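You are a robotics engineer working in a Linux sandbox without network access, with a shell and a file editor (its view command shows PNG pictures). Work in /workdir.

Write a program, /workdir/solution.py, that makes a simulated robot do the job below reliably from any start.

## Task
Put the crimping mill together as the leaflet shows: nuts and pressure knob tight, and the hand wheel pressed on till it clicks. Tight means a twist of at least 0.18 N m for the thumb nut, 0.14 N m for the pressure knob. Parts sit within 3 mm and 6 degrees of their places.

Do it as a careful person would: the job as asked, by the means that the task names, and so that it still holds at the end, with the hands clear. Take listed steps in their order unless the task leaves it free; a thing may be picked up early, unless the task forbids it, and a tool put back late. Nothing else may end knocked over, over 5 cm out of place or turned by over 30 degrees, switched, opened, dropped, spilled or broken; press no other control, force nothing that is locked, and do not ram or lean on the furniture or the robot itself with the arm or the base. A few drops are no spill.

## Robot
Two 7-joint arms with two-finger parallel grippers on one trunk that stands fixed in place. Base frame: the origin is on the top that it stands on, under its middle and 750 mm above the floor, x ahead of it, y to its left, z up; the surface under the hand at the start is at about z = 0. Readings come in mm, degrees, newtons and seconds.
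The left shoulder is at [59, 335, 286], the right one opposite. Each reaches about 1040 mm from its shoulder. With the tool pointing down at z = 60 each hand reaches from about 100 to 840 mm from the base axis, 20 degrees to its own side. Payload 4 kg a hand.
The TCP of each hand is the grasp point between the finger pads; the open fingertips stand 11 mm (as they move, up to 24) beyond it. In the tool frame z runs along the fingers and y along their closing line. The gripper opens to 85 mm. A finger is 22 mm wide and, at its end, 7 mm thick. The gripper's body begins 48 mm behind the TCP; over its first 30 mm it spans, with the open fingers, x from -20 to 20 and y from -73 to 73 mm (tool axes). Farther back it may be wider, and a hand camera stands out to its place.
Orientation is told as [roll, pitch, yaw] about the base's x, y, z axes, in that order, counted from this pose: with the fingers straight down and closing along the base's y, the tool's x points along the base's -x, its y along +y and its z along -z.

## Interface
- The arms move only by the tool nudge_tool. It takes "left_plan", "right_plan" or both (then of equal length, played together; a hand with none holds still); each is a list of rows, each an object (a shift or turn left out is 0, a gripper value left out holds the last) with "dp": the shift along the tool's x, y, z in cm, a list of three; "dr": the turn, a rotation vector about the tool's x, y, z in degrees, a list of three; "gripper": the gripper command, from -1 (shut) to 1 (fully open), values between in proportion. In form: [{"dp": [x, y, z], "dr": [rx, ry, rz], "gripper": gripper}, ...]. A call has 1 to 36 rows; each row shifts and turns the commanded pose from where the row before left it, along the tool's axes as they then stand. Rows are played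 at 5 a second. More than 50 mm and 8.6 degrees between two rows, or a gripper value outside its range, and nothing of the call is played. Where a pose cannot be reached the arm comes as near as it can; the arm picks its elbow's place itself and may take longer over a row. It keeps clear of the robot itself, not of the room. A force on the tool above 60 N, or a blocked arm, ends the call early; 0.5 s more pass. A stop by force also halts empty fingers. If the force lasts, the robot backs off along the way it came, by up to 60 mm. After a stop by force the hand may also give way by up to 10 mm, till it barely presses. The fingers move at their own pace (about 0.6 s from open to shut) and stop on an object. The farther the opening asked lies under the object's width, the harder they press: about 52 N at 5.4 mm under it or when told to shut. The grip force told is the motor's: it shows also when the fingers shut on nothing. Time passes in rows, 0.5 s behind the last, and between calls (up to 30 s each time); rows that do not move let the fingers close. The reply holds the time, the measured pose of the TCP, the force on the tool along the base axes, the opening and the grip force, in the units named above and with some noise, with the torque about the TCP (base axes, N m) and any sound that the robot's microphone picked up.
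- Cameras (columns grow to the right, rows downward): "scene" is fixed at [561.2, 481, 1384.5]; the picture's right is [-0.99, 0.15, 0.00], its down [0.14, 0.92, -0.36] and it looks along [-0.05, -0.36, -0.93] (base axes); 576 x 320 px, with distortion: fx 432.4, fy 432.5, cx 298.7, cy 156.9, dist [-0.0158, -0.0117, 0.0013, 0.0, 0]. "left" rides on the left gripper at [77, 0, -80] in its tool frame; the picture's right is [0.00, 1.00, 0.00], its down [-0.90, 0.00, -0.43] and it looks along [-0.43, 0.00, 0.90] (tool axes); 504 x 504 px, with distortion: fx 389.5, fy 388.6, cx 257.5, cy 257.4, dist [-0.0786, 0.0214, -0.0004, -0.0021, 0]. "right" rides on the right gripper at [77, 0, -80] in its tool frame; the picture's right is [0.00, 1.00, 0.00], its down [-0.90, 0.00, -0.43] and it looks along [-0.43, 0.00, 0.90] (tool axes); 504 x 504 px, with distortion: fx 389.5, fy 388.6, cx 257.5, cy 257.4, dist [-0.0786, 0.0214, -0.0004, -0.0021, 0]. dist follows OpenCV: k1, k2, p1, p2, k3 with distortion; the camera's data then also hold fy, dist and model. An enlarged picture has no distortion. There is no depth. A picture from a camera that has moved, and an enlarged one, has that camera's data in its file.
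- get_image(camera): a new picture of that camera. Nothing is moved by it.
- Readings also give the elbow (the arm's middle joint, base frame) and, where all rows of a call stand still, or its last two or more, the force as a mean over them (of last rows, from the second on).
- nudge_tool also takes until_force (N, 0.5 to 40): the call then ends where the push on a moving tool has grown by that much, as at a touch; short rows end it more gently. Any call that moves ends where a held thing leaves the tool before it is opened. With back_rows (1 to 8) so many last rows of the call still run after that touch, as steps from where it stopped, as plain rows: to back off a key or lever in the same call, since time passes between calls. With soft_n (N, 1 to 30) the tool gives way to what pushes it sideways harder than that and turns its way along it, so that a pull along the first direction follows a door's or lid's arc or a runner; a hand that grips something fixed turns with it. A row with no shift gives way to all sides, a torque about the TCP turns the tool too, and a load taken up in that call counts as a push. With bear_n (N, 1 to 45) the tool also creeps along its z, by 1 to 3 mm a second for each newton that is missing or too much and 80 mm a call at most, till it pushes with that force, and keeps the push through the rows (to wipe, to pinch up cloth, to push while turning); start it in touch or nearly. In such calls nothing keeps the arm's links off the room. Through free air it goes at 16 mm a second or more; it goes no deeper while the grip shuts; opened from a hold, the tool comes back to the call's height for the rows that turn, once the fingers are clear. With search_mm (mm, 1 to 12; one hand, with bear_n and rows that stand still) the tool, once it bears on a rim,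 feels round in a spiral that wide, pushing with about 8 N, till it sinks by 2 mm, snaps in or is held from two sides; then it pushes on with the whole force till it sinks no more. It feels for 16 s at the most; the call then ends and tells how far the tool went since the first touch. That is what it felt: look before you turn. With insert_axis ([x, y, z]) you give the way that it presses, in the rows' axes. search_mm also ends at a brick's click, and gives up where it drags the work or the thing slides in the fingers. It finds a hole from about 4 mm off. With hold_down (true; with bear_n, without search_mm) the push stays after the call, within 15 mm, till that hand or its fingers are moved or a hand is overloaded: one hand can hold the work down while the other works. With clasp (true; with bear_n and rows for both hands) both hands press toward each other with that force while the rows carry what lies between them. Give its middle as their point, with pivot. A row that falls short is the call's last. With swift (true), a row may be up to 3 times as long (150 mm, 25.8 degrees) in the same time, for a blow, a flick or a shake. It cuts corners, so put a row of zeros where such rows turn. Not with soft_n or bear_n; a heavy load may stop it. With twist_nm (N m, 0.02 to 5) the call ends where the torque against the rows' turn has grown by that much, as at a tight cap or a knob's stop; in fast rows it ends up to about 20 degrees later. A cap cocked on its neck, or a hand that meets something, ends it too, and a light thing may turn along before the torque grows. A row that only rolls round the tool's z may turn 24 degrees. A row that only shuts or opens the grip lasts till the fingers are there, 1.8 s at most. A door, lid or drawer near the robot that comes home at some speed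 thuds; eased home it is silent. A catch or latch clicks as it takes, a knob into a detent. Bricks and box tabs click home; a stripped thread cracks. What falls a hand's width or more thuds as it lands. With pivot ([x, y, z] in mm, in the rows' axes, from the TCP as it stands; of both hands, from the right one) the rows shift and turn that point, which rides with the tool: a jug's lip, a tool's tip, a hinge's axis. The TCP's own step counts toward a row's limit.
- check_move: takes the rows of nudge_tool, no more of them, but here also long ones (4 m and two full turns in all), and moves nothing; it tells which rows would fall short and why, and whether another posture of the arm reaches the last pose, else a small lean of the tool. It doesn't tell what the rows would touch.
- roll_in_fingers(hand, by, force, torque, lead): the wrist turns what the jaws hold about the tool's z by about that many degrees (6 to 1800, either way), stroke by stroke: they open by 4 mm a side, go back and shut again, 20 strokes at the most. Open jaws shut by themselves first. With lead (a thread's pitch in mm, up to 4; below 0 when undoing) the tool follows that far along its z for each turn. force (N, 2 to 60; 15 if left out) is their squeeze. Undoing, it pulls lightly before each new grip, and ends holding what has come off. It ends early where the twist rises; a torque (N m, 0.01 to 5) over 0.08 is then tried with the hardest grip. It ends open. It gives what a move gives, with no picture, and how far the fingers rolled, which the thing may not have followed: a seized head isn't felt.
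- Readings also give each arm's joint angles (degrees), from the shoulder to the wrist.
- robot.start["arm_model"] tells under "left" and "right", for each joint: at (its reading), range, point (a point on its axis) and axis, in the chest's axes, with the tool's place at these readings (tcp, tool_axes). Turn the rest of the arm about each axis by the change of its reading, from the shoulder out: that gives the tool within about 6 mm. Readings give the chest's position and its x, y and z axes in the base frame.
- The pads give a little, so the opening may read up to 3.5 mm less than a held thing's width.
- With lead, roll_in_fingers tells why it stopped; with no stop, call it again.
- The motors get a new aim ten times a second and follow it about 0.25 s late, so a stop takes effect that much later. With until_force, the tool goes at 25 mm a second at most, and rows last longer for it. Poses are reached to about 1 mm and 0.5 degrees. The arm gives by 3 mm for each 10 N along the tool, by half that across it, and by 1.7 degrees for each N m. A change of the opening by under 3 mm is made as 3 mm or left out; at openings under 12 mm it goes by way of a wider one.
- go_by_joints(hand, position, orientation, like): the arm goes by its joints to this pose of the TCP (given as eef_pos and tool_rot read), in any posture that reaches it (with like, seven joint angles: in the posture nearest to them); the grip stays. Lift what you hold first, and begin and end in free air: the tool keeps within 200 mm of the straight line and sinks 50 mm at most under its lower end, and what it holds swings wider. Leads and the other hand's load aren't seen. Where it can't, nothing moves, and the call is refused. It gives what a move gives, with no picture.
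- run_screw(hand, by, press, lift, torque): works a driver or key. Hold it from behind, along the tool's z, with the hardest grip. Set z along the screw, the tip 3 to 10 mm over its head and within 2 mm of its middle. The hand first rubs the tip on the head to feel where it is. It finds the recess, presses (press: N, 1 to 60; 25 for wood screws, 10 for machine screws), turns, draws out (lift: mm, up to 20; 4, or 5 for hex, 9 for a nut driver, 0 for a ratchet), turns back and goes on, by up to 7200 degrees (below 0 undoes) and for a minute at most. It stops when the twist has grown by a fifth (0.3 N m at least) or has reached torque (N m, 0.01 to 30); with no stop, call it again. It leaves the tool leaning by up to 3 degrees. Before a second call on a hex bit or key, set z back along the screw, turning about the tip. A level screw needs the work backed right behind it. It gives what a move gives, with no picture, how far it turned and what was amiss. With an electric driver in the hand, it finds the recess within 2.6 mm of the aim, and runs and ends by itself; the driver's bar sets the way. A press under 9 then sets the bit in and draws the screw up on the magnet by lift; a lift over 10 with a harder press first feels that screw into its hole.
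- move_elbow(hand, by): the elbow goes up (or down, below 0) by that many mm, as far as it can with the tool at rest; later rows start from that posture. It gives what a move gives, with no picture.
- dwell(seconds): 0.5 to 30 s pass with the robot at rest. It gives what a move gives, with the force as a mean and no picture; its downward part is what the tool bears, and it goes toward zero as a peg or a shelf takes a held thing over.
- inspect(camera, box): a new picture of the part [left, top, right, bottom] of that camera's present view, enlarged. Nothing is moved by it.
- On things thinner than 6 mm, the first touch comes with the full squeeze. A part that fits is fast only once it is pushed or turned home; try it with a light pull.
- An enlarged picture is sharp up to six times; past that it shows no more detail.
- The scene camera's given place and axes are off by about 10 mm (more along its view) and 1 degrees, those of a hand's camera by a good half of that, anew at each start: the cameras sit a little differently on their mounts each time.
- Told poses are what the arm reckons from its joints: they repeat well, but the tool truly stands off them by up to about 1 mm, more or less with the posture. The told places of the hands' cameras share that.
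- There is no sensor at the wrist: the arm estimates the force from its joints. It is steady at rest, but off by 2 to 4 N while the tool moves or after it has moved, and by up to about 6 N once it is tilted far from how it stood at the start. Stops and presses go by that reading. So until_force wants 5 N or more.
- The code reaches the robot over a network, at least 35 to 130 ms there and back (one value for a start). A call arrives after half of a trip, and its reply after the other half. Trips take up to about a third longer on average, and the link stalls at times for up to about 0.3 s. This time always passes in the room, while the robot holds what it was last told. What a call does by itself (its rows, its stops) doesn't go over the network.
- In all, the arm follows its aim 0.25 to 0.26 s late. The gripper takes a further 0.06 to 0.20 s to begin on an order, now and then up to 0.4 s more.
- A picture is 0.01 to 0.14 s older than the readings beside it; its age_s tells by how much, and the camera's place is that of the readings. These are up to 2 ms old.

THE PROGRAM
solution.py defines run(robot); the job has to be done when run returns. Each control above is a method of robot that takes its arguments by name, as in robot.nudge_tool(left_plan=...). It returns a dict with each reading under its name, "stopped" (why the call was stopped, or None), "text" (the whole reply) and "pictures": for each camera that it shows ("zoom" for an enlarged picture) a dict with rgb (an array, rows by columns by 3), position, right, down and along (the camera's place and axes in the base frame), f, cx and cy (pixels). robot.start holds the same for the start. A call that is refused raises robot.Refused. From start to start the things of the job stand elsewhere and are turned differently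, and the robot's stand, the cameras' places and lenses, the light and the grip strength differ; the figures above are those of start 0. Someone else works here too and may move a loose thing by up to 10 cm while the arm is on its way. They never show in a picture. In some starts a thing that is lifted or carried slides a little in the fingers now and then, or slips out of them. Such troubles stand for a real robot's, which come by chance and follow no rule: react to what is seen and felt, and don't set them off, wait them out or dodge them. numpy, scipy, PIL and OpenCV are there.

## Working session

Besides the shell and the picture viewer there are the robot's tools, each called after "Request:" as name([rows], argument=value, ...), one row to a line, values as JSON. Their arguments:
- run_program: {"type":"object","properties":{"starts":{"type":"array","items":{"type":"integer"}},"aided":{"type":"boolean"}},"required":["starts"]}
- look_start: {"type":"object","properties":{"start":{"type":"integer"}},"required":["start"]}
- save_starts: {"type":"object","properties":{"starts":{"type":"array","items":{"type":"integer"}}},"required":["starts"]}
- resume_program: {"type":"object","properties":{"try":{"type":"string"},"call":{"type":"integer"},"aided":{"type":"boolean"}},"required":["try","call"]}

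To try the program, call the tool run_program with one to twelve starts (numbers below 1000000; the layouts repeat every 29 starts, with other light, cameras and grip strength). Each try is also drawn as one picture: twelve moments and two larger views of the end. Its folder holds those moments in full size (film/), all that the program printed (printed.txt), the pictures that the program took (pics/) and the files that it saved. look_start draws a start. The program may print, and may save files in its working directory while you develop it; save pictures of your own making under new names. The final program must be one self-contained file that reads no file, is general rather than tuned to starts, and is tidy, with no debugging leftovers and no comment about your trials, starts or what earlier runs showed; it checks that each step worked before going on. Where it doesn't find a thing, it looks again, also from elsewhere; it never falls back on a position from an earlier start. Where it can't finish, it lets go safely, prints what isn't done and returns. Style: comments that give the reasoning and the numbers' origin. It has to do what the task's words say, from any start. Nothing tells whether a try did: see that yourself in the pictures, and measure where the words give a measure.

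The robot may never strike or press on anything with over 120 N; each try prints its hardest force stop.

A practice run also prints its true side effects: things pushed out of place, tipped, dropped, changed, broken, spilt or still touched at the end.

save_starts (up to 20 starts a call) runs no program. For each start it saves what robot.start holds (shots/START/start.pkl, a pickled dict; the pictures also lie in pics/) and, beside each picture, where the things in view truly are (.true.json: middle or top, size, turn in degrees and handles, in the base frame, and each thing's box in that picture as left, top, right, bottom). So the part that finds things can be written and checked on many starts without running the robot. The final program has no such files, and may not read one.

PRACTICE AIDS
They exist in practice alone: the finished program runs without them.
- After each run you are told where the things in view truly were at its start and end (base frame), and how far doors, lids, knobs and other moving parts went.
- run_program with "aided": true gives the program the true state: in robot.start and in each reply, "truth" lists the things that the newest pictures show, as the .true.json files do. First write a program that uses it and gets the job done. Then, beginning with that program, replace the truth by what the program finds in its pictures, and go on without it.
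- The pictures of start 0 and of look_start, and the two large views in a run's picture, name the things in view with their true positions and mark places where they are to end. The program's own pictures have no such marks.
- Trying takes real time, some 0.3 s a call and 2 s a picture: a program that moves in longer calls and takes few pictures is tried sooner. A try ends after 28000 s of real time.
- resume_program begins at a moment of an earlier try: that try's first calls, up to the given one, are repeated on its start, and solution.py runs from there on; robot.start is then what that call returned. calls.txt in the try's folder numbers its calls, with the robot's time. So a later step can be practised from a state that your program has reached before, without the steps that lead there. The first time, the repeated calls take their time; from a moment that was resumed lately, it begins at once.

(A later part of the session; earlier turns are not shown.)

```bash
cd /workdir/dev; cat m5_find.py; cat m2_fit.py
```

```text
# ---------------------------------------------------------------- searching pictures
def between(value, low, high, slack):
    """1 from low to high, falling to 0 within the slack."""
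    return np.clip(1 + np.minimum(value - low, high - value) / slack, 0, 1)


def likeness(view, rgb, colour):
    """How well pixels of a view fit a colour, 0 to 1."""
    hue, chroma, light = cv2.split(cv2.cvtColor(rgb.astype(np.float32) / view.white, cv2.COLOR_RGB2HSV))
    hues, chromas, lights = COLOURS[colour]
    fits = between(chroma, *chromas, 0.1) * between(light, *lights, 0.12)
    return fits * between(wrap(hue - np.mean(hues)), -np.ptp(hues) / 2, np.ptp(hues) / 2, 8) if hues else fits


# Hue in degrees, saturation and brightness, as measured in pictures that were scaled to make the table white.
COLOURS = {"crimson": ((332, 350), (0.33, 0.9), (0.2, 2)), "red": ((357, 372), (0.4, 1), (0.3, 2)),
           "brass": ((36, 56), (0.5, 1), (0.15, 2)), "teal": ((175, 195), (0.18, 0.5), (0.4, 2)),
           "blue": ((200, 225), (0.3, 1), (0.1, 2)), "black": (None, (0, 0.3), (0, 0.48)),
           "pale": (None, (0, 0.08), (0.72, 2)), "steel": (None, (0, 0.12), (0.4, 2)),
           "grey": ((200, 260), (0.04, 0.15), (0.55, 0.88))}
DIRECTIONS = 12   # into so many directions the edges are sorted


class Chart:
    """A view redrawn on a level plane: a layer of edges for each direction, and one for each of some colours."""

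    def __init__(self, view, centre, half, height, cell, colours, uncovered):
        self.eye, self.height, self.cell = view.camera[:3, 3], height, cell
        self.corner, size = np.array(centre[:2]) - half, int(2 * half / cell) + 1
        x, y = self.corner[:, None, None] + cell * np.mgrid[:size, :size]
        pixels = view.project(np.dstack([x, y, np.full(x.shape, height)])).astype(np.float32)
        coarse = cell * view.scale_at((*centre[:2], height))
        level = int(np.clip(np.log2(coarse * 1.1), 0, 3))
        flat = cv2.remap(view.level(level), pixels, None, cv2.INTER_LINEAR, borderMode=cv2.BORDER_REPLICATE)
        along_x, along_y = (cv2.Sobel(flat, -1, *order, scale=1 / 8) for order in ((0, 1), (1, 0)))
        doubled = ((along_x + 1j * along_y) ** 2).sum(2)
        strength, across = np.sqrt(np.abs(doubled)).astype(np.float32), np.angle(doubled) / 2
        step = np.dstack([np.sin(across), np.cos(across)]).astype(np.float32)
        grid = np.dstack(np.mgrid[:size, :size][::-1]).astype(np.float32)
        crest = np.all([strength >= 0.9 * cv2.remap(strength, grid + side * step, None, cv2.INTER_LINEAR) for side in SIDES], 0)
        inside = ((pixels > 2) & (pixels < view.size - 2)).all(2)
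        sure = np.sqrt(np.clip((strength - FAINT) / (PLAIN - FAINT), 0, 1)) * crest * inside
        layers = []
        for direction in np.arange(DIRECTIONS) * np.pi / DIRECTIONS:
            edges = (sure * np.maximum(np.cos(2 * (across - direction)), 0) ** 3).astype(np.float32)
            layers.append(np.maximum(edges, 0.7 * cv2.dilate(edges, np.ones((3, 3)))))
        rgb = cv2.remap(view.rgb, pixels, None, cv2.INTER_LINEAR)
        free = inside * cv2.remap(uncovered, pixels, None, cv2.INTER_NEAREST)
        self.layer_of = {colour: DIRECTIONS + n for n, colour in enumerate(colours)}
        self.layers = (255 * np.array(layers + [likeness(view, rgb, colour) * free for colour in colours])).astype(np.uint8)

    def cells(self, points):
        """Where points of the room show on the chart, in cells."""
        on_plane = self.eye + (points - self.eye) * (self.height - self.eye[2]) / (points[:, 2:] - self.eye[2])
        return (on_plane[:, :2] - self.corner) / self.cell

    def tinted_near(self, place, cells):
        low, high = (np.clip((place - self.corner) / self.cell + side * cells, 0, None).astype(int) for side in SIDES)
        return (self.layers[DIRECTIONS:, low[0]:high[0], low[1]:high[1]] > 128).sum((1, 2)).min() > 20

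    def scores(self, kind, pose, reach):
        """How well a thing matches at each shift of up to reach cells from the pose."""
        eye = carry(inverse(pose), self.eye)
        points, tangents, _ = kind.shape.sketch(eye)
        cells = self.cells(carry(pose, points))
        along = self.cells(carry(pose, points + tangents)) - cells
        directions = np.rint(np.arctan2(along[:, 0], -along[:, 1]) * DIRECTIONS / np.pi).astype(int) % DIRECTIONS
        windows = np.lib.stride_tricks.sliding_window_view(self.layers, (2 * reach + 1,) * 2, axis=(1, 2))

        def mean(layers, cells):
            x, y = np.clip(np.rint(cells).astype(int) - reach, 0, windows.shape[1] - 1).T
            return windows[layers, x, y].sum(0, np.uint16) / (255 * len(cells))

        tints = [mean(self.layer_of[colour], self.cells(carry(pose, patch))) for colour, patch in kind.patches(eye)]
        return mean(directions, cells) * np.prod(0.2 + 0.8 * np.array(tints), axis=0) ** (1 / len(tints))


def search(view, kind, rests, centre, reach, count=1, allowed=None, others=()):
    """The best poses of a thing whose middle lies within reach mm of the centre: [(score, pose)].

    rests are the ways that it may lie, as poses over the origin; each is tried at all headings.
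    """
    if not rests:
        return []
    cell = max(1.0, kind.radius / 40)
    height = np.mean([carry(rest, kind.middle)[2] for rest in rests])
    uncovered = view.uncovered(others, min(carry(rest, kind.shape.skin)[:, 2].min() for rest in rests))
    colours = {kind.colour, *["black"] * any(kind.black)}
    chart = Chart(view, centre, reach + 1.8 * kind.radius + 10, height, cell, colours, uncovered)
    # A template holds only as far as the parallax of the thing's height stays within a cell or two.
    span = min(reach, 2 * cell * (chart.eye[2] - height) / max(height, 15))
    steps = np.linspace(-1, 1, 2 * int(np.ceil(reach / span)) + 1)[1::2] * reach
    span = int(np.ceil(reach / len(steps) / cell))
    found = []
    for x, y in itertools.product(centre[0] + steps, centre[1] + steps):
        if not chart.tinted_near((x, y), span + kind.radius / cell):
            continue
        for rest in rests:
            period = kind.period(rest)
            for yaw in np.linspace(0, period, max(1, int(np.radians(period) * kind.radius / (2.5 * cell))), endpoint=False):
                pose = shift(x, y, 0) @ turn(EZ, yaw) @ rest
                if allowed and not allowed(pose):
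                    continue
                scores = chart.scores(kind, pose, span)
                best = np.unravel_index(scores.argmax(), scores.shape)
                found.append((scores[best], shift(*(np.array(best) - span) * cell, 0) @ pose))
    kept = []
    for score, pose in sorted(found, key=lambda entry: -entry[0]):
        if all(kind.unlike(pose, other) for _, other in kept):
            kept.append((score, pose))
            if len(kept) == count:
                break
    return kept


def recognise(views, kind, rests, centre, reach, spread, allowed=None, others=()):
    """The best Fit of a large thing near the centre, from the two likeliest poses in the first view."""
    return max((settle(kind.shape, pose, views, max(3, kind.radius / 20), spread, others)
                for _, pose in search(views[0], kind, rests, centre, reach, 2, allowed, others)),
               key=lambda fit: fit.support, default=Fit(shift(*centre[:2], 0)))


def merit(fit, kind, views, others, whole=True):
    """How surely a fit shows this kind of thing, 0 to 1: by its edges, its colours, and whether it is in view as a whole."""
    tints, in_view = {}, []
    for view in views:
        for colour, patch in kind.patches(carry(inverse(fit.pose), view.camera[:3, 3])):
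            points = carry(fit.pose, patch)
            seen = view.shows(points, others)
            in_view += list(seen)
            if seen.any():
                x, y = view.project(points[seen]).astype(int).T
                tints.setdefault(colour, []).extend(likeness(view, view.rgb[y, x][None], colour)[0])
    tint = min((np.mean(shares) for shares in tints.values()), default=0)
    return fit.support * min(1.0, 0.4 + tint) * min(1.0, 0.4 + np.mean(in_view) + (not whole))


def read_part(views, kind, place, floor, others, known=()):
    """How a part lies that shows within 8 mm of the place, on a floor of this height: (merit, pose).

    known are further poses that it may have.
    """
    resting = [shift(0, 0, floor) @ rest for rest in kind.rests] + kind.stored
    # A small part may lie tipped on a tray's rim, by up to 30 degrees.
    tipped = [kind.laid(turn(turn(EZ, way)[:3, 0], 24) @ rest, max(floor, 4)) for rest in kind.rests
              for way in range(0, 360, 45) if kind.radius < 25]
    starts = []
    for view in views:
        likely = search(view, kind, resting, place, 8, 3, None, others)
        likely += search(view, kind, resting[:1], place, 8, 1, None, others)
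        starts += [(start, (4, 4, 0.7, 0.7, 0.7, 6), 1.0) for _, start in likely]
        likely = likely[:2] + search(view, kind, tipped, place, 8, 3, None, others)
        starts += [(start, (4, 4, 4, 6, 6, 6), 0.95) for _, start in likely]
    starts += [(start, (4, 4, 4, 6, 6, 6), 0.95) for start in known]

    def reading(start, spread, odds, matcher=fit_edges):
        prior = information_about(inverse(start) @ shift(carry(start, kind.middle)), spread)
        fit = matcher(kind.shape, start, views, max(3, kind.radius / 20), prior, others)
        # An underside has fewer edges to miss, so it needs better support to be believed.
        return merit(fit, kind, views, others) * odds * (1 if kind.tilt(fit.pose) < 37 else 0.92), fit.pose

    if not starts:
        return 0.0, None
    best = max(starts, key=lambda entry: reading(*entry)[0])
    return max(reading(*best), reading(*best, settle), key=lambda entry: entry[0])


def likely_places(views, kind, rests, centre, reach, others):
    """Up to three places within reach mm of the centre where the views seem to show such a part."""
    found = []
    for view in views:
        starts = []
        for _, pose in search(view, kind, rests, centre, reach, 40, None, others):
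            if len(starts) < 6 and all(np.linalg.norm(pose[:3, 3] - other[:3, 3]) > 15 for other in starts):
                starts.append(pose)
        fits = [fit_edges(kind.shape, start, views, max(3, kind.radius / 20), (4, 4, 4, 6, 6, 6), others) for start in starts]
        found += [(merit(fit, kind, views, others), carry(fit.pose, kind.middle)) for fit in fits]
    places = []
    for _, middle in sorted(found, key=lambda entry: -entry[0]):
        if len(places) < 3 and all(np.linalg.norm(middle - place) > 10 for place in places):
            places.append(middle)
    return places


def marks_in(views):
    """The places in the room of the marks that both views show."""
    found = [cv2.SIFT_create(contrastThreshold=0.02).detectAndCompute(cv2.cvtColor(view.rgb, cv2.COLOR_RGB2GRAY), None)
             for view in views]
    pairs = cv2.BFMatcher(crossCheck=True).match(found[0][1], found[1][1]) if all(len(marks) for marks, _ in found) else []
    if not pairs:
        return np.zeros((0, 3))
    a = unit(views[0].ray([found[0][0][pair.queryIdx].pt for pair in pairs]))
    b = unit(views[1].ray([found[1][0][pair.trainIdx].pt for pair in pairs]))
    base, square = views[1].camera[:3, 3] - views[0].camera[:3, 3], np.cross(a, b)
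    points = views[0].camera[:3, 3] + a * (dot(np.cross(base, b), square) / (dot(square, square) + 1e-9))[:, None]
    return points[np.abs(unit(square) @ base) < 3]


def leaflet_in(views):
    """The leaflet's pose from the printed marks that lie in a plane of its lean, or None if they are too few."""
    points = marks_in(views)
    points = points[(points[:, 2] > 8) & (points[:, 2] < TALLEST)]
    most, best = 25, None
    for yaw in range(360):
        local = carry(turn(EZ, -yaw), points)
        foot = local[:, 1] - local[:, 2] / np.tan(np.radians(LEAFLET_LEAN))
        agree = np.abs(foot - foot[:, None]) < 4
        if agree.sum(1).max(initial=0) > most:
            on = agree[agree.sum(1).argmax()]
            most, best = on.sum(), turn(EZ, yaw) @ shift(np.percentile(local[on, 0], (1, 99)).mean(), foot[on].mean(), 0)
    return best


# ---------------------------------------------------------------- matching shapes to pictures
class View:
    """An undistorted picture, the pose of its camera (x right, y down, z along) and what blocks its sight."""

    def __init__(self, rgb, focal, centre, camera, blockers=()):
        self.rgb, self.focal, self.centre = rgb, focal, np.array(centre, float)
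        self.camera, self.blockers = camera, list(blockers)
        self.size = np.array(rgb.shape[1::-1])
        # The root lifts the edges within black parts to the strength of those within pale ones.
        self.levels = [cv2.GaussianBlur(16 * np.sqrt(rgb.astype(np.float32) + 10), (0, 0), 0.9)]

    def white(self):
        """The colour of the table: that of the brighter ones among the pixels that have little colour."""
        pixels = self.rgb[::4, ::4].reshape(-1, 3).astype(np.float32)
        order = np.argsort(pixels.min(1) - 0.5 * np.ptp(pixels, axis=1))
        return np.median(pixels[order[-len(order) // 5:]], axis=0) + 1

    def level(self, n):
        while len(self.levels) <= n:
            self.levels.append(cv2.GaussianBlur(self.levels[-1], (0, 0), 0.8 * 2 ** (len(self.levels) - 1) * 1.7))
        return self.levels[n]

    def project(self, points):
        local = carry(inverse(self.camera), points)
        return self.focal * local[..., :2] / np.maximum(local[..., 2:], 1.0) + self.centre

    def ray(self, pixels):
        pixels = np.asarray(pixels, float)
        local = np.concatenate([(pixels - self.centre) / self.focal, np.ones(pixels.shape[:-1] + (1,))], -1)
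        return local @ self.camera[:3, :3].T

    def on_plane(self, pixels, height):
        ray, eye = self.ray(pixels), self.camera[:3, 3]
        return eye + ray * (height - eye[2]) / np.minimum(ray[..., 2:], -1e-3)

    def scale_at(self, point):
        """Pixels for each mm at this point."""
        return self.focal / max(carry(inverse(self.camera), point)[2], 1.0)

    def shows(self, points, others=(), border=4):
        pixels = self.project(points)
        seen = ((pixels > border) & (pixels < self.size - border)).all(1)
        for shape, pose in [*self.blockers, *others]:
            back = inverse(pose)
            seen[seen] = shape.entry(carry(back, self.camera[:3, 3]), carry(back, points[seen]), 0.4) >= 1
        return seen

    def uncovered(self, others, floor):
        """A mask that is 0 where the hand shows, or what of the others rises above the floor."""
        mask = np.ones(self.rgb.shape[:2], np.uint8)
        for shape, pose in [*self.blockers, *others]:
            for corners in shape.corners * (not shape.backdrop):
                corners = carry(pose, corners)
                if corners[:, 2].max() > floor + 2:
                    cv2.fillConvexPoly(mask, cv2.convexHull(np.rint(self.project(corners)).astype(np.int32)), 0)
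        return mask

    def edges_of(self, shape, pose, others=()):
        """The shape's edge points that this view shows (own axes) and the edges' normals in the picture."""
        points, tangents = shape.edges_from(carry(inverse(pose), self.camera[:3, 3]))
        seen = self.shows(carry(pose, points), others)
        points, tangents = points[seen], tangents[seen]
        along = unit(self.project(carry(pose, points + 0.1 * tangents)) - self.project(carry(pose, points)))
        return points, np.c_[-along[:, 1], along[:, 0]]

    def steps_across(self, pixels, normals, reach):
        """The four strongest steps in colour within reach px across each edge point: (offsets, strengths)."""
        level = int(np.clip(np.log2(reach / 6), 0, 3))
        stride, count = 2.0 ** level, int(np.ceil(reach / 2 ** level)) + 2
        offsets = np.arange(-count, count + 1) * stride
        line = pixels[:, None] + offsets[None, :, None] * normals[:, None]
        along = np.c_[normals[:, 1], -normals[:, 0]][:, None] * stride
        profile = sum(cv2.remap(self.level(level), (line + k * along).astype(np.float32), None, cv2.INTER_LINEAR,
                                borderMode=cv2.BORDER_REPLICATE) for k in (-1.5, 0, 1.5)) / 3
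        slope = np.linalg.norm(profile[:, 2:] - profile[:, :-2], axis=2) / 2
        before, here, after = slope[:, :-2], slope[:, 1:-1], slope[:, 2:]
        strength = np.where((here >= before) & (here > after), here, 0)
        place = offsets[2:-2] + stride * np.clip((after - before) / (2 * (2 * here - before - after) + 1e-6), -1, 1)
        best = np.argsort(-strength, axis=1)[:, :4]
        return np.take_along_axis(place, best, 1), np.take_along_axis(strength, best, 1)


FAINT, PLAIN = 1.2, 6.0     # slopes of the lifted picture: what grain gives, and what a plain edge gives at least


class Fit:
    """A pose that was matched; support is the share of the edges in view that lie on a step in colour.

    In it, edges count less than by their number where many run the same way.
    """

    def __init__(self, pose, support=0.0, count=0, information=None):
        self.pose, self.support, self.count, self.information = pose, support, count, information


def fit_edges(shape, pose, views, reach, spread, others=(), expected=None):
    """Moves the shape till its edges lie on the pictures' edges, from within reach mm.

    spread is how far the pose may well lie from the expected one: mm and degrees, in that pose's axes,
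    or a 6 x 6 information matrix. A seventh unknown lets the shape swell or shrink by some 0.2 mm, as rounded
    edges and glare make it seem to; else that would pass for a change of its distance.
    """
    expected = pose if expected is None else expected
    prior = np.eye(7) / 0.2 ** 2
    prior[:6, :6] = spread if np.ndim(spread) == 2 else np.diag(1 / np.square(np.array(spread, float)))
    scales = [view.scale_at(pose[:3, 3]) for view in views]
    reaches = [reach]
    while reaches[-1] > max(3 / max(scales), 2.5 * shape.rough):
        reaches.append(reaches[-1] / 2)
    swell = 0.0
    for reach in reaches + reaches[-1:]:
        found = []
        for view, scale in zip(views, scales):
            points, normals = view.edges_of(shape, pose, others)
            if len(points):
                outward = (points - shape.middle) / shape.radius
                pixels, window = view.project(carry(pose, points + swell * outward)), max(reach * scale, 2.5)
                found.append((view, points, outward, normals, pixels, window, *view.steps_across(pixels, normals, window)))
        if not found:
            return Fit(pose)
        for _ in range(3):
            information, pull, agreeing, shares = np.zeros((7, 7)), np.zeros(7), [], []
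            for view, points, outward, normals, pixels, window, places, strengths in found:
                to_camera = inverse(view.camera) @ pose
                local = carry(to_camera, points + swell * outward)
                now = view.focal * local[:, :2] / local[:, 2:] + view.centre
                misses = places - ((now - pixels) * normals).sum(1)[:, None]
                # Steps beyond the plain strength count a little more, so that an outline wins over its shadow.
                sure = np.clip((strengths - FAINT) / (PLAIN - FAINT), 0, 1)
                liking = sure * np.maximum(strengths / PLAIN, 1) ** 0.3 * np.exp(-2 * (misses / window) ** 2)
                pick = np.arange(len(points)), liking.argmax(1)
                miss = misses[pick]
                weight = sure[pick] / (1 + (miss / (0.3 * window)) ** 2) ** 2
                # Neighbouring points share their errors, so each counts as if it were 0.5 windows off.
                weight /= (0.5 * window) ** 2
                push = np.c_[normals, -(normals * local[:, :2]).sum(1) / local[:, 2]] * view.focal / local[:, 2:]
                push = push @ to_camera[:3, :3]
                slopes = np.c_[push, np.cross(points, push) * np.pi / 180, (push * outward).sum(1)]
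                information += slopes.T @ (slopes * weight[:, None])
                pull += slopes.T @ (weight * miss)
                allowed = max(1.2, shape.rough * view.focal / local[:, 2].mean())
                agreeing.append((np.sqrt(sure) * (np.abs(misses) < allowed)).max(1))
                ways = np.rint(np.arctan2(*normals.T) * 6 / np.pi).astype(int) % 6
                shares.append(np.maximum(np.bincount(ways)[ways], 12) ** -0.5)
            step = np.linalg.solve(information + prior, pull - prior @ np.r_[twist_of(inverse(expected) @ pose), swell])
            pose, swell = pose @ small_move(step[:6]), swell + step[6]
    agreeing = np.concatenate(agreeing)
    return Fit(pose, np.average(agreeing, weights=np.concatenate(shares)), len(agreeing), information[:6, :6])


def settle(shape, pose, views, reach, spread, others=(), expected=None, enough=0.8):
    """fit_edges, begun again from beside its result while that helps, since edges side by side pass for one another."""
    expected = pose if expected is None else expected
    best = fit_edges(shape, pose, views, reach, spread, others, expected)
    while best.support < enough:
        tries = [fit_edges(shape, best.pose @ shift(0.75 * reach * side * axis), views, reach, spread, others, expected)
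                 for axis in np.eye(3) for side in SIDES]
        better = max(tries, key=lambda fit: fit.support)
        if better.support < best.support + 0.02:
            break
        best = better
    return best
```

```bash
cd /workdir/runs; for s in 58 60 73 74 77 64; do echo "=== $s"; grep -E '^(==|!!)|SLID|NOTE|turned|PARK' 029_start$s/log.txt | awk '/^==/{k=$2" "$3; next} {print k": "$0}' | sed -E 's/ +/ /g' | cut -c1-190; done
```

```text
=== 58
feed table: load firm 0.36 n 378 slid 0.84 SLID moved [ 0.49 0.16 3.19 0.14 -0.06 0.02]
feed table: load firm 0.34 n 378 slid 0.85 SLID moved [ 0.49 0.12 3.24 -0.03 -0.1 -0.01]
paper guide: load firm 0.74 n 258 slid 0.91 SLID moved [-2.15 0.15 3.66 0.13 0.41 -0.09]
paper guide: load firm 0.70 n 260 slid 0.87 SLID moved [-2.03 0.14 3.55 0.09 0.34 -0.1 ]
paper guide: !! Trying again: the paper guide stops 4.7 mm short of its seat.
paper guide: plan paper guide PARK [470. 45. 4.] right cost 26.7 drop 0.0 tilt 30 lean 20 hold 0.39
paper guide: load firm 0.44 n 268 slid 0.81 SLID moved [ 0.07 0.18 5.32 0.03 -5.73 0.03]
paper guide: load firm 0.43 n 264 slid 0.82 SLID moved [ 0.04 0.16 5.51 0.04 -6.01 0.06]
paper guide: plan paper guide PARK [470. 45. 10.] right cost 12.2 drop 0.0 tilt 49 lean 40 hold 0.29
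paper guide: load firm 0.78 n 126 slid 0.94 SLID moved [-1.64 0.03 1.49 0.02 1.61 0.02]
upper roller: load firm 0.44 n 426 slid 0.56 SLID moved [ 5.07 0.09 10.84 0. -14.87 -0.01]
top bearing: !! Trying again: the top bearing isn't seen in its seat.
pressure bar: load firm 0.74 n 379 slid 0.85 SLID moved [ 0.76 -0.17 -0.97 0.17 -1.59 -0.06]
pressure bar: load firm 0.75 n 381 slid 0.84 SLID moved [ 0.73 -0.2 -1.04 0.08 -1.55 -0.06]
yoke at: load firm 0.59 n 262 slid 0.96 SLID moved [ 0.27 0.15 5.16 0.03 -0.08 -0. ]
yoke at: load firm 0.61 n 262 slid 0.97 SLID moved [ 0.31 0.11 5.2 -0.06 -0.04 0.02]
thumb nut: load firm 0.80 n 216 slid 0.99 SLID moved [-2.5 0.18 1.14 0.02 7.24 0. ]
thumb nut: load firm 0.80 n 217 slid 0.98 SLID moved [-2.44 0.23 1.06 0.03 7.33 0. ]
thumb nut: turned True [ 0.24 0.19 -0.37 0.25 -0.29 -159.75]
thumb nut: turned True [ -0.05 0.34 -0.6 0.01 0.5 -139.84]
pressure knob: turned True [ -0.29 0.04 -0.6 0.38 -0.43 -126.26]
hand wheel: NOTE #788 right F=[26.2, -12.1, -4.0] ['heard: snap']
hand wheel: !! missing [] 1680.9 3511
=== 60
paper guide: plan paper guide PARK [445. 115. 4.] right cost 24.0 drop 0.0 tilt 10 lean 10 hold 0.43
paper guide: plan paper guide PARK [445. 115. 10.] right cost 10.8 drop 0.0 tilt 43 lean 45 hold 0.28
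low bearing: load firm 0.52 n 275 slid 0.97 SLID moved [ 0.93 0.04 2.26 -0.07 -1.57 0.11]
low bearing: load firm 0.45 n 274 slid 0.96 SLID moved [ 0.94 0.03 2.23 -0.14 -1.52 0.08]
pressure bar: load firm 0.76 n 374 slid 0.87 SLID moved [-0.11 0.33 2.14 0.19 -0.93 0.26]
thumb nut: turned True [ 0.11 -0.38 0.79 0.24 -0.43 -31.45]
thumb nut: turned True [ 0.06 0.21 0.44 -2.42 -0.67 -175.64]
pressure knob: turned True [ -0.6 -0.64 2.88 -0.9 0.28 -127.02]
hand wheel: load firm 0.60 n 363 slid 0.77 SLID moved [ 0.47 0.01 2.26 0.07 -1.88 -0.05]
hand wheel: load firm 0.56 n 361 slid 0.74 SLID moved [ 0.59 0.04 2.25 0.04 -1.82 -0.04]
hand wheel: NOTE #583 right F=[-23.9, -9.7, 3.2] ['heard: snap']
hand wheel: !! missing [] 1449.7 3113
=== 73
feed table: !! Trying again: the feed table isn't seen where it lay.
top bearing: plan top bearing PARK [365. -40. 9.] right cost 6.9 drop 0.0 tilt 30 lean 30 hold 1.00
thumb nut: turned True [ -0.32 -0.09 -0.01 -2.05 -0.56 -160.53]
thumb nut: turned True [ -0.19 0.03 -0.22 0.39 0.24 -144.45]
pressure knob: turned True [ -0.12 -0.1 1.5 -0.11 0.24 -130.71]
hand wheel: NOTE #616 left F=[21.6, 11.8, -5.7] ['heard: snap']
hand wheel: !! missing [] 1509.7 3265
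=== 74
paper guide: load firm 0.82 n 126 slid 0.94 SLID moved [-1.32 0.01 1.28 -0.07 1.34 -0.12]
low bearing: !! Trying again: the fingers shut to 0.0 mm on the low bearing, which is 18.8 mm wide.
low bearing: !! Trying again: the low bearing isn't seen where it lay.
thumb nut: turned True [ -0.1 0.25 0.13 -0.3 0.38 -172.8 ]
thumb nut: turned True [ -0.06 0.21 1.88 -0.11 0. -177.18]
pressure knob: turned True [ -0.5 -2.15 0.9 -0.15 -0.48 -125.66]
hand wheel: NOTE #582 right F=[-27.3, 0.4, 5.9] ['heard: snap']
hand wheel: !! missing [] 1401.3 3241
=== 77
paper guide: load firm 0.64 n 134 slid 0.90 SLID moved [ 6.09 0.21 3.66 0.05 -18.46 0.13]
paper guide: load firm 0.76 n 130 slid 0.85 SLID moved [ 6.45 0.09 2.96 -0.07 -18.65 -0.1 ]
paper guide: load firm 0.59 n 137 slid 0.95 SLID moved [-0.65 0.14 4.11 -0.04 -1.41 0.19]
paper guide: load firm 0.60 n 136 slid 0.91 SLID moved [-0.58 0.17 3.79 -0.04 -1.04 0.09]
middle bearing: NOTE #308 right F=[1.2, 2.3, 0.2] ['the right upper arm leant on something, up to 35 N', 'hardest press of base, trunk or arm so far: 49 N', 'stopped in row 33 (right hand): 
middle bearing: !! Trying again: the right hand was stopped on its way: stopped in row 33 (right hand): the arm was blocked (upper arm on something outside); the commanded pose is now the me
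middle bearing: NOTE #309 left F=[-1.9, 1.2, -0.6] ['the right upper arm leant on something, up to 19 N', 'hardest press of base, trunk or arm so far: 49 N']
middle bearing: NOTE #310 right F=[1.9, 1.3, -0.1] ['the right upper arm leant on something, up to 8 N', 'hardest press of base, trunk or arm so far: 49 N']
middle bearing: NOTE #311 right F=[1.6, 0.6, -0.3] ['the right upper arm leant on something, up to 8 N', 'hardest press of base, trunk or arm so far: 49 N']
middle bearing: plan middle bearing PARK [310. -75. 13.65] right cost 10.9 drop 0.0 tilt 45 lean 45 hold 1.00
middle bearing: !! Trying again: the middle bearing isn't seen where it lay.
yoke at: load firm 0.30 n 315 slid 0.91 SLID moved [-0.09 0.1 6.56 0.14 0.18 0.08]
yoke at: load firm 0.28 n 312 slid 0.90 SLID moved [-0.12 0.13 6.61 0.23 0.09 0.07]
thumb nut: turned True [ 0.09 -0.24 0.72 -0.35 -0.14 -146.89]
thumb nut: turned True [ 0.54 -0.1 -0.3 0.29 -0.23 -141.34]
pressure knob: turned True [ 0.57 0.86 1.96 0.06 -0.4 -126.72]
hand wheel: NOTE #627 right F=[-0.8, -20.6, 1.8] ['heard: snap', 'hardest press of base, trunk or arm so far: 49 N']
hand wheel: !! missing [] 1518.9 3236
=== 64
paper guide: load firm 0.78 n 134 slid 0.90 SLID moved [-0.86 0.06 1.22 -0.04 0.4 -0.24]
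low bearing: plan low bearing PARK [ 455. -280. 6.15] right cost 5.6 drop 0.0 tilt 0 lean 0 hold 1.00
low bearing: !! Trying again: the fingers met something on their way down to the low bearing.
low bearing: plan low bearing PARK [ 460. -125. 6.15] right cost 10.1 drop 0.0 tilt 0 lean 0 hold 1.00
low bearing: !! Trying again: the fingers met something on their way down to the low bearing.
low bearing: plan low bearing PARK [ 460. -125. 6.15] right cost 14.6 drop 0.0 tilt 0 lean 0 hold 1.00
low bearing: !! Trying again: the fingers met something on their way down to the low bearing.
low bearing: plan low bearing PARK [ 460. -125. 6.15] right cost 17.8 drop 0.0 tilt 0 lean 0 hold 1.00
low bearing: !! Trying again: the fingers met something on their way down to the low bearing.
low bearing: plan low bearing PARK [ 460. -125. 6.15] right cost 20.8 drop 0.0 tilt 0 lean 0 hold 1.00
low bearing: !! Trying again: the fingers met something on their way down to the low bearing.
low bearing: plan low bearing PARK [ 460. -125. 6.15] right cost 23.8 drop 0.0 tilt 0 lean 0 hold 1.00
low bearing: !! Trying again: the fingers met something on their way down to the low bearing.
low bearing: plan low bearing PARK [ 460. -125. 6.15] right cost 26.8 drop 0.0 tilt 0 lean 0 hold 1.00
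low bearing: !! Stopped: the fingers met something on their way down to the low bearing
low bearing: !! missing ['low bearing', 'lower roller', 'middle bearing', 'middle bearing', 'upper roller', 'top bearing', 'top bearing', 'pressure bar', 'yoke', 'thumb nut', 'thumb nut', 'p
```

```bash
cd /workdir/runs; n=$(grep -n '^!!' 029_start77/log.txt | head -1 | cut -d: -f1); sed -n "$((n-14)),$((n+42))p" 029_start77/log.txt | sed -E 's/ real=[0-9.]+//; s/ M=\[[^]]*\]//' | cut -c1-200; grep "#308 " 029_start77/log.txt | tail -1 | grep -o 'j=.*'; grep "leaflet fit" 029_start77/log.txt
```

```text
      #297 t=486.0 nudge_ r n=2  p=[465.2, -124.0, 130.0] r=[0.0, -0.2, -177.3] F=[1.0, 1.8, -0.4] w=18.9 g=48.7 
   load firm 0.94 n 388 slid 0.94  moved [ 0.02 -0.01 -0.   -0.04 -0.03 -0.03]
   frame True sup 0.89 n 357 moved [-0.01  0.08  0.05 -0.02  0.    0.  ]
      #300 t=490.1 nudge_ r n=16 {'until_force': 8} p=[465.5, -123.3, 72.6] r=[0.0, -0.2, -177.3] F=[0.5, -0.1, -0.5] w=18.9 g=48.5  j=[28, 37, 1, 103, -1, 40, -23]
   inserted [ 0.36 -0.2   2.88 -0.03  0.06 -0.15]
      #301 t=491.3 nudge_ r n=1  p=[465.5, -123.3, 72.6] r=[0.0, -0.2, -177.3] F=[0.3, -0.1, -0.2] w=23.1 g=0.0 
      #302 t=492.7 nudge_ r n=1  p=[465.5, -123.3, 72.6] r=[0.0, -0.2, -177.3] F=[0.4, -0.1, -0.3] w=85.2 g=0.1 
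   frame True sup 0.88 n 435 moved [ 0.32 -0.25  0.26 -0.01 -0.02  0.07]
      #305 t=496.7 nudge_ r n=11  p=[453.1, -176.7, 186.6] r=[-14.5, -3.8, 120.6] F=[0.8, 1.5, -0.7] w=85.2 g=0.1  j=[27, 16, 13, 116, -18, 38, -60]
   frame True sup 0.80 n 785 moved [-0.21 -0.16 -0.04 -0.   -0.01 -0.18]
   seat middle bearing off [ 0.18  0.38  0.35  0.06  0.08 -0.21] 40 [(0.79, 488, 48.2), (0.79, 462, 48.2), (0.53, 558, 53.1)]
== middle bearing at call 307 t 496.7 real 1337 cpu 217
   NOTE #308 right F=[1.2, 2.3, 0.2] ['the right upper arm leant on something, up to 35 N', 'hardest press of base, trunk or arm so far: 49 N', 'stopped in row 33 (right hand): the arm was blocked (up
      #308 t=510.3 nudge_ r n=33  p=[568.9, -221.4, 59.2] r=[-5.4, 53.3, -51.2] F=[1.2, 2.3, 0.2] w=85.2 g=0.1 ['the right upper arm leant on something, up to 35 N', 'hardest press of base, trunk or a
!! Trying again: the right hand was stopped on its way: stopped in row 33 (right hand): the arm was blocked (upper arm on something outside); the commanded pose is now the measured one.
   NOTE #309 left F=[-1.9, 1.2, -0.6] ['the right upper arm leant on something, up to 19 N', 'hardest press of base, trunk or arm so far: 49 N']
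      #309 t=511.3 nudge_ l n=1  p=[420.1, 595.0, 365.7] r=[-0.3, -0.1, -144.2] F=[-1.9, 1.2, -0.6] w=85.2 g=0.1 ['the right upper arm leant on something, up to 19 N', 'hardest press of base, trunk or
   NOTE #310 right F=[1.9, 1.3, -0.1] ['the right upper arm leant on something, up to 8 N', 'hardest press of base, trunk or arm so far: 49 N']
      #310 t=512.1 nudge_ r n=1  p=[569.2, -220.7, 60.4] r=[-5.2, 53.2, -50.9] F=[1.9, 1.3, -0.1] w=85.2 g=0.0 ['the right upper arm leant on something, up to 8 N', 'hardest press of base, trunk or ar
   NOTE #311 right F=[1.6, 0.6, -0.3] ['the right upper arm leant on something, up to 8 N', 'hardest press of base, trunk or arm so far: 49 N']
      #311 t=514.7 nudge_ r n=10  p=[498.7, -113.2, 310.1] r=[2.7, 30.0, -39.3] F=[1.6, 0.6, -0.3] w=85.2 g=0.2 ['the right upper arm leant on something, up to 8 N', 'hardest press of base, trunk or a
   frame True sup 0.76 n 431 moved [-0.54  0.05 -0.22  0.01  0.04  0.1 ]
== middle bearing at call 312 t 514.7 real 1366 cpu 222
      #313 t=525.5 nudge_ r n=28  p=[513.8, -168.8, 122.5] r=[0.4, -45.3, 135.5] F=[2.3, 1.6, -0.4] w=85.2 g=0.1 ['hardest press of base, trunk or arm so far: 49 N'] j=[1, 57, 0, 67, -30, 91, -36]
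      #315 t=526.8 nudge_ r n=3  p=[543.1, -198.1, 69.8] r=[0.3, -45.4, 135.2] F=[1.2, 0.7, 0.1] w=85.2 g=0.1 ['hardest press of base, trunk or arm so far: 49 N']
   read middle bearing merit 0.80 at [ 535.6 -190.6    8.9] tilt 90 moved [-0.56 -0.26  0.32  0.03 -0.07  0.16]
   plan middle bearing PARK [310.   -75.    13.65] right cost 10.9 drop 0.0 tilt 45 lean 45 hold 1.00
      #317 t=534.8 nudge_ r n=1  p=[543.9, -198.4, 70.1] r=[0.3, -45.3, 135.2] F=[1.9, 0.6, 0.4] w=36.8 g=0.0 ['hardest press of base, trunk or arm so far: 49 N']
      #318 t=535.9 nudge_ r n=2  p=[544.3, -198.4, 65.4] r=[0.3, -45.3, 135.2] F=[2.8, 0.8, -0.4] w=36.8 g=0.0 ['hardest press of base, trunk or arm so far: 49 N']
      #319 t=538.2 nudge_ r n=9 {'until_force': 8} p=[543.9, -197.8, 25.1] r=[0.2, -45.3, 135.8] F=[1.8, 1.2, -0.2] w=36.8 g=0.0 ['hardest press of base, trunk or arm so far: 49 N']
      #320 t=539.2 nudge_ r n=1  p=[544.2, -197.8, 25.4] r=[0.3, -45.3, 135.8] F=[1.5, 1.3, -0.2] w=27.9 g=48.9 ['hardest press of base, trunk or arm so far: 49 N']
      #321 t=541.1 nudge_ r n=7  p=[544.7, -198.2, 65.1] r=[0.2, -45.3, 135.8] F=[1.9, 0.7, -1.6] w=27.9 g=48.6 ['hardest press of base, trunk or arm so far: 49 N']
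      #322 t=546.0 nudge_ r n=21  p=[301.7, -59.9, 50.3] r=[-0.1, 44.7, 119.6] F=[1.4, -0.6, 0.6] w=27.9 g=48.8 ['hardest press of base, trunk or arm so far: 49 N'] j=[91, 54, 28, 101, 13, 59, -138]
   load firm 0.88 n 319 slid 0.88  moved [ 0.31  0.07  0.55 -0.08  0.24  0.02]
      #325 t=548.6 nudge_ r n=9 {'until_force': 6} p=[301.8, -60.0, 26.5] r=[-0.2, 44.9, 120.0] F=[0.3, 0.0, 4.6] w=27.9 g=48.3 ['hardest press of base, trunk or arm so far: 49 N']
      #326 t=550.4 nudge_ r n=1  p=[301.7, -60.0, 26.5] r=[-0.1, 44.8, 120.2] F=[0.8, 0.0, -0.7] w=31.6 g=0.0 ['hardest press of base, trunk or arm so far: 49 N']
      #327 t=551.5 nudge_ r n=1  p=[301.7, -60.0, 26.5] r=[-0.1, 44.8, 120.1] F=[0.7, 0.0, -0.8] w=85.2 g=0.1 ['hardest press of base, trunk or arm so far: 49 N']
      #328 t=557.2 nudge_ r n=24  p=[420.1, -595.1, 362.9] r=[-0.2, -0.1, 144.0] F=[1.1, 0.9, -0.2] w=85.2 g=0.1 ['hardest press of base, trunk or arm so far: 49 N'] j=[-4, 22, 51, 75, -18, 90, 17]
      #329 t=558.5 move_e r n=0 {'by': 300} p=[420.1, -594.7, 363.0] r=[-0.1, 0.0, 144.0] F=[1.9, 0.8, 0.1] w=85.2 g=0.0 ['right hand out of reach, approached as far as the arm can: row 1', 'hardest p
      #330 t=564.7 nudge_ l n=28  p=[258.7, -105.5, 91.9] r=[-0.2, 0.3, -149.8] F=[-0.9, 0.5, -0.4] w=85.2 g=0.0 ['hardest press of base, trunk or arm so far: 49 N'] j=[52, 40, -22, 96, 19, 48, -112]
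      #332 t=566.0 nudge_ l n=3  p=[311.0, -75.1, 82.6] r=[0.2, 0.0, -149.9] F=[0.4, -0.1, -0.5] w=85.2 g=0.0 ['hardest press of base, trunk or arm so far: 49 N']
   read middle bearing merit 0.42 at [309.9 -73.8  13.7] tilt 0 moved [ 1.33 -0.58 -0.47  0.13 -0.08 -0.03]
!! Trying again: the middle bearing isn't seen where it lay.
      #334 t=568.5 nudge_ l n=1  p=[310.8, -75.3, 82.8] r=[0.3, 0.1, -149.9] F=[0.4, -0.1, -0.7] w=85.2 g=0.0 ['hardest press of base, trunk or arm so far: 49 N']
      #335 t=569.2 nudge_ r n=1  p=[420.1, -594.6, 363.1] r=[-0.1, 0.0, 144.0] F=[2.0, 0.8, 0.1] w=85.2 g=0.2 ['hardest press of base, trunk or arm so far: 49 N']
      #336 t=575.5 nudge_ l n=28  p=[419.7, 593.5, 368.2] r=[0.2, 0.1, -143.8] F=[-1.9, 0.1, -0.3] w=85.2 g=0.1 ['hardest press of base, trunk or arm so far: 49 N'] j=[-40, 18, -5, 73, 1, 88, -1]
      #337 t=576.3 move_e l n=0 {'by': 300} p=[419.7, 593.5, 368.1] r=[0.2, 0.2, -143.8] F=[-1.9, 0.1, -0.3] w=85.2 g=0.0 ['left hand out of reach, approached as far as the arm can: row 1', 'hardest p
      #338 t=577.4 nudge_ r n=2  p=[420.4, -593.5, 365.7] r=[-0.1, 0.0, 144.0] F=[1.6, -0.4, -0.7] w=85.2 g=0.1 ['hardest press of base, trunk or arm so far: 49 N']
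      #339 t=578.9 move_e r n=0 {'by': 300} p=[420.3, -593.7, 365.5] r=[-0.1, -0.1, 144.0] F=[0.9, 0.3, -0.2] w=85.2 g=0.0 ['right hand out of reach, approached as far as the arm can: row 1', 'hardest
      #340 t=583.7 nudge_ r n=21  p=[424.9, -14.0, 309.1] r=[3.2, 29.9, 140.9] F=[0.6, 0.2, 0.1] w=85.2 g=0.1 ['hardest press of base, trunk or arm so far: 49 N'] j=[52, 28, -12, 77, 34, 86, -108]
   frame True sup 0.79 n 415 moved [-0.03  0.44  0.26  0.03 -0.01  0.1 ]
== middle bearing at call 341 t 583.7 real 1449 cpu 236
      #342 t=585.8 nudge_ r n=6  p=[273.8, -26.3, 311.2] r=[2.7, 29.9, 140.4] F=[1.4, 0.7, -0.2] w=85.2 g=0.1 ['hardest press of base, trunk or arm so far: 49 N']
      #347 t=588.1 nudge_ r n=6  p=[283.5, -164.6, 302.9] r=[-13.3, 7.2, 119.2] F=[0.3, 1.3, -0.5] w=85.2 g=0.1 ['hardest press of base, trunk or arm so far: 49 N']
   read middle bearing merit 0.90 at [223.  -90.1  13.6] tilt 0
   read middle bearing merit 0.38 at [423.8 141.6  13.8] tilt 4
   read middle bearing merit 0.38 at [303.3  73.7  21.9] tilt 83
j=[-16, 82, -41, 39, 2, 103, 125]
   leaflet fit [ 388.02 -271.51    0.76    0.09   -0.26  134.9 ] 0.7764525727681029
```

View /workdir/runs/029_start77/film.png

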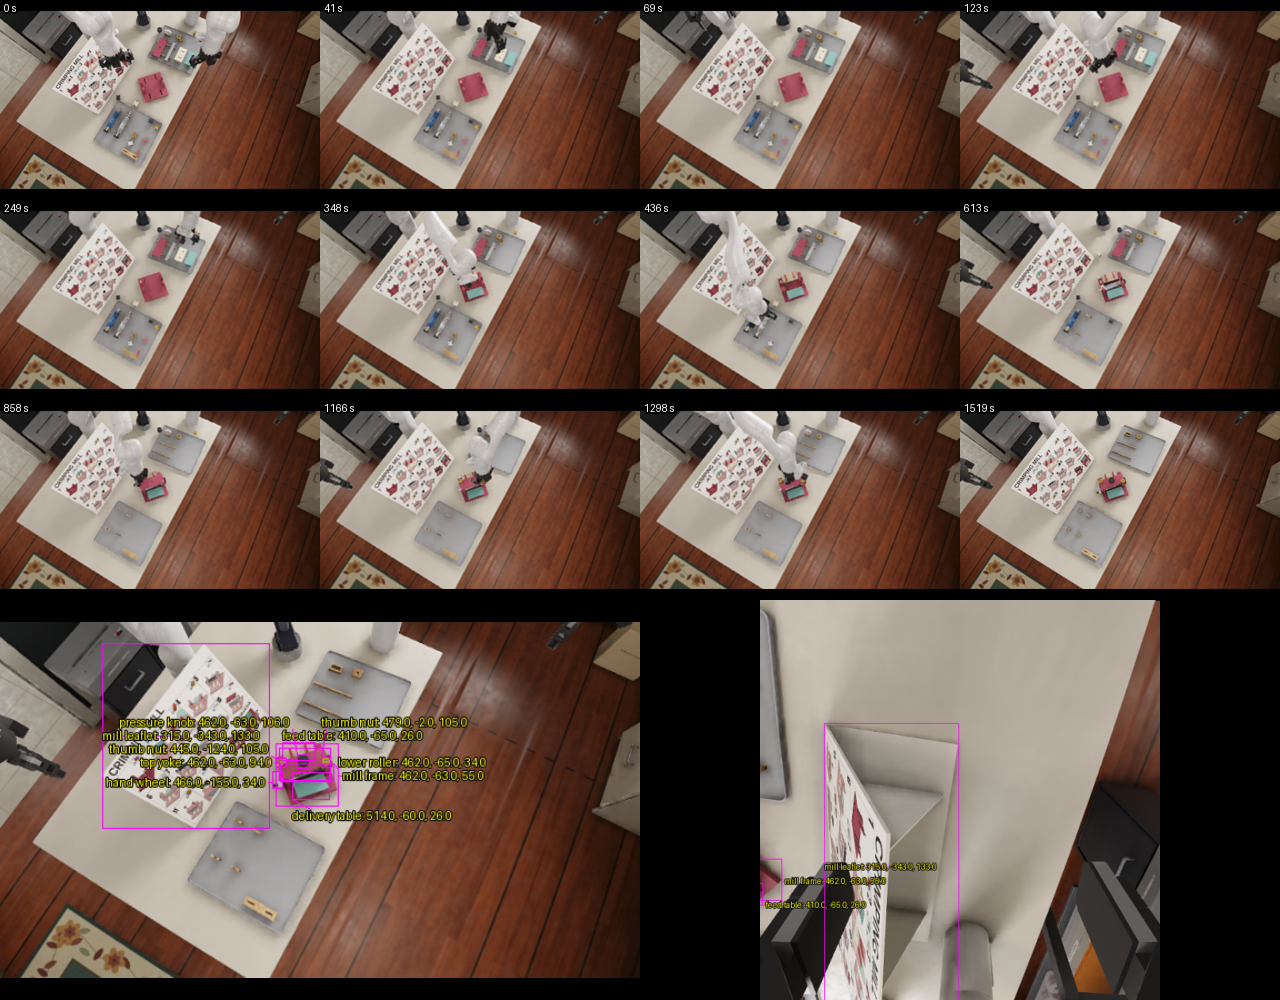

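```bash
cd /workdir/runs; grep "#248 " 029_start62/log.txt | tail -1 | cut -c1-700;  grep -A3 "#248 " 029_start62/log.txt | tail -2 | cut -c1-250; sed -n 248,251p 029_start62/calls.txt | cut -c1-300; echo; n=$(grep -n '^!!' 029_start58/log.txt | head -1 | cut -d: -f1); sed -n "$((n-60)),$((n+2))p" 029_start58/log.txt | grep -vE "n=[123] +p=" | sed -E 's/ real=[0-9.]+//; s/ M=\[[^]]*\]//' | cut -c1-170 | tail -32
```

```text
      #248 t=539.9 real=12.4 nudge_ l n=36  p=[104.2, 329.2, 385.9] r=[-10.7, -15.6, -9.5] F=[-1.9, 1.6, 0.2] M=[-0.22, -0.45, -0.02] w=85.2 g=0.0 ["left hand out of reach, approached as far as the arm can: row 23 (row 23: the arm would meet the robot's body; short by 4.0 mm and 4.0 degrees)"] j=[157, -44, -15, 116, 6, 117, 26]
      #249 t=540.8 real=0.6 nudge_ l n=1  p=[104.2, 329.2, 385.9] r=[-10.7, -15.6, -9.4] F=[-2.0, 1.6, 0.1] M=[-0.22, -0.45, -0.02] w=85.2 g=0.0 
      #250 t=541.6 real=0.6 nudge_ r n=1  p=[420.4, -594.5, 365.4] r=[0.3, 0.1, 143.9] F=[2.0, -0.1, -0.4] M=[0.05, 0.27, 0.12] w=85.2 g=0.0 
248 539.9 s nudge_tool
249 540.8 s nudge_tool
250 541.6 s nudge_tool
251 542.5 s nudge_tool

      #222 t=375.6 nudge_ r n=4  p=[400.0, -143.2, 92.2] r=[0.0, -30.2, 157.6] F=[-1.6, 3.0, -1.6] w=38.0 g=41.2 
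   load firm 0.86 n 268 slid 0.85  moved [ 0.03 -0.   -0.   -0.02 -0.05 -0.  ]
   frame True sup 0.87 n 256 moved [ 0.3  -0.08 -0.15 -0.01  0.03 -0.  ]
   load firm 0.88 n 266 slid 0.88  moved [-0.03  0.01  0.    0.02  0.06 -0.  ]
   frame True sup 0.86 n 219 moved [-0.2  -0.21 -0.04  0.01 -0.02  0.  ]
      #228 t=378.7 nudge_ r n=5 {'until_force': 8} p=[400.9, -143.3, 79.3] r=[0.0, -30.2, 157.6] F=[-2.0, 1.3, 0.0] w=38.0 g=41.3 ["stopped in row 5 (right hand): the for
      #229 t=380.0 nudge_ r n=4 {'until_force': 10} p=[401.3, -143.1, 79.2] r=[0.3, -30.7, 157.5] F=[-2.0, 0.6, -1.8] w=38.0 g=41.3 ["stopped in row 4 (right hand): the f
      #230 t=381.5 nudge_ r n=4 {'until_force': 14} p=[400.9, -143.4, 79.2] r=[-0.1, -30.4, 157.7] F=[-2.3, 1.1, 9.7] w=38.0 g=42.1 
      #231 t=382.8 nudge_ r n=4 {'until_force': 18} p=[401.0, -143.3, 79.1] r=[0.0, -30.5, 157.7] F=[-3.7, 0.7, 20.9] w=38.0 g=41.8 
      #232 t=384.2 nudge_ r n=4 {'until_force': 12} p=[399.9, -144.2, 80.9] r=[0.0, -30.2, 157.7] F=[-1.5, 1.9, 0.1] w=38.0 g=41.4 
      #233 t=385.6 nudge_ r n=4  p=[400.4, -143.3, 91.8] r=[0.2, -30.7, 157.6] F=[-2.3, 1.8, -1.2] w=38.0 g=41.2 
   load firm 0.86 n 268 slid 0.86  moved [ 0.02 -0.   -0.01 -0.02 -0.05  0.02]
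   frame True sup 0.84 n 238 moved [ 0.1   0.21  0.21 -0.02 -0.   -0.01]
   load firm 0.87 n 266 slid 0.88  moved [ 0.    0.01 -0.01  0.02  0.01 -0.  ]
   frame True sup 0.85 n 217 moved [ 0.05 -0.   -0.25  0.02 -0.01  0.  ]
      #239 t=388.7 nudge_ r n=5 {'until_force': 8} p=[400.6, -144.5, 78.9] r=[0.2, -30.6, 157.5] F=[-3.0, 1.4, 0.2] w=38.0 g=41.4 ["stopped in row 5 (right hand): the for
      #240 t=390.2 nudge_ r n=4 {'until_force': 10} p=[400.5, -144.6, 78.9] r=[0.2, -30.7, 157.6] F=[-2.5, 1.8, 0.9] w=38.0 g=41.5 ["stopped in row 4 (right hand): the fo
      #241 t=391.6 nudge_ r n=4 {'until_force': 14} p=[400.3, -144.5, 78.9] r=[0.0, -30.3, 157.7] F=[-1.2, 0.2, 9.8] w=38.0 g=41.3 
      #242 t=392.9 nudge_ r n=4 {'until_force': 18} p=[400.4, -144.3, 78.8] r=[0.0, -30.5, 157.7] F=[-2.6, -1.1, 21.2] w=38.0 g=41.8 
      #243 t=394.3 nudge_ r n=4 {'until_force': 12} p=[399.0, -144.2, 83.2] r=[-0.1, -30.3, 157.7] F=[-1.9, 1.9, -1.6] w=38.0 g=41.6 
      #244 t=395.7 nudge_ r n=4  p=[400.3, -143.4, 91.5] r=[0.2, -30.8, 157.6] F=[-2.6, 0.7, -1.8] w=38.0 g=41.2 
   load firm 0.87 n 266 slid 0.87  moved [-0.    0.    0.   -0.02 -0.02 -0.  ]
   frame True sup 0.86 n 233 moved [-0.04 -0.15  0.02 -0.01  0.02  0.02]
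   load firm 0.88 n 266 slid 0.87  moved [-0.01  0.01 -0.01 -0.    0.04 -0.01]
   frame True sup 0.86 n 210 moved [-0.16  0.06 -0.02  0.01 -0.02 -0.01]
      #250 t=398.7 nudge_ r n=5 {'until_force': 8} p=[400.5, -142.1, 79.3] r=[0.4, -30.1, 157.5] F=[-0.9, 1.5, 0.7] w=38.0 g=41.6 ["stopped in row 5 (right hand): the for
      #251 t=400.1 nudge_ r n=4 {'until_force': 10} p=[400.5, -142.4, 79.2] r=[-0.1, -30.4, 157.7] F=[-2.0, 2.4, 1.5] w=38.0 g=41.4 ["stopped in row 4 (right hand): the f
      #252 t=401.5 nudge_ r n=4 {'until_force': 14} p=[400.8, -142.2, 79.1] r=[0.1, -30.7, 157.7] F=[-4.1, 1.3, 12.2] w=38.0 g=41.0 
      #253 t=402.8 nudge_ r n=4 {'until_force': 18} p=[400.8, -142.1, 79.0] r=[0.1, -30.7, 157.7] F=[-4.2, 0.4, 20.9] w=38.0 g=41.0 
      #254 t=404.2 nudge_ r n=4 {'until_force': 12} p=[400.5, -142.3, 81.9] r=[0.0, -30.5, 157.7] F=[-2.2, 2.5, -1.6] w=38.0 g=42.1 
!! Trying again: the paper guide stops 4.7 mm short of its seat.
      #256 t=411.3 nudge_ r n=29  p=[870.5, -247.8, 59.2] r=[-0.1, -32.4, -32.1] F=[0.8, -3.6, 1.2] w=0.0 g=9.9 ['stopped in row 29 (right hand): the held thing left the 
```

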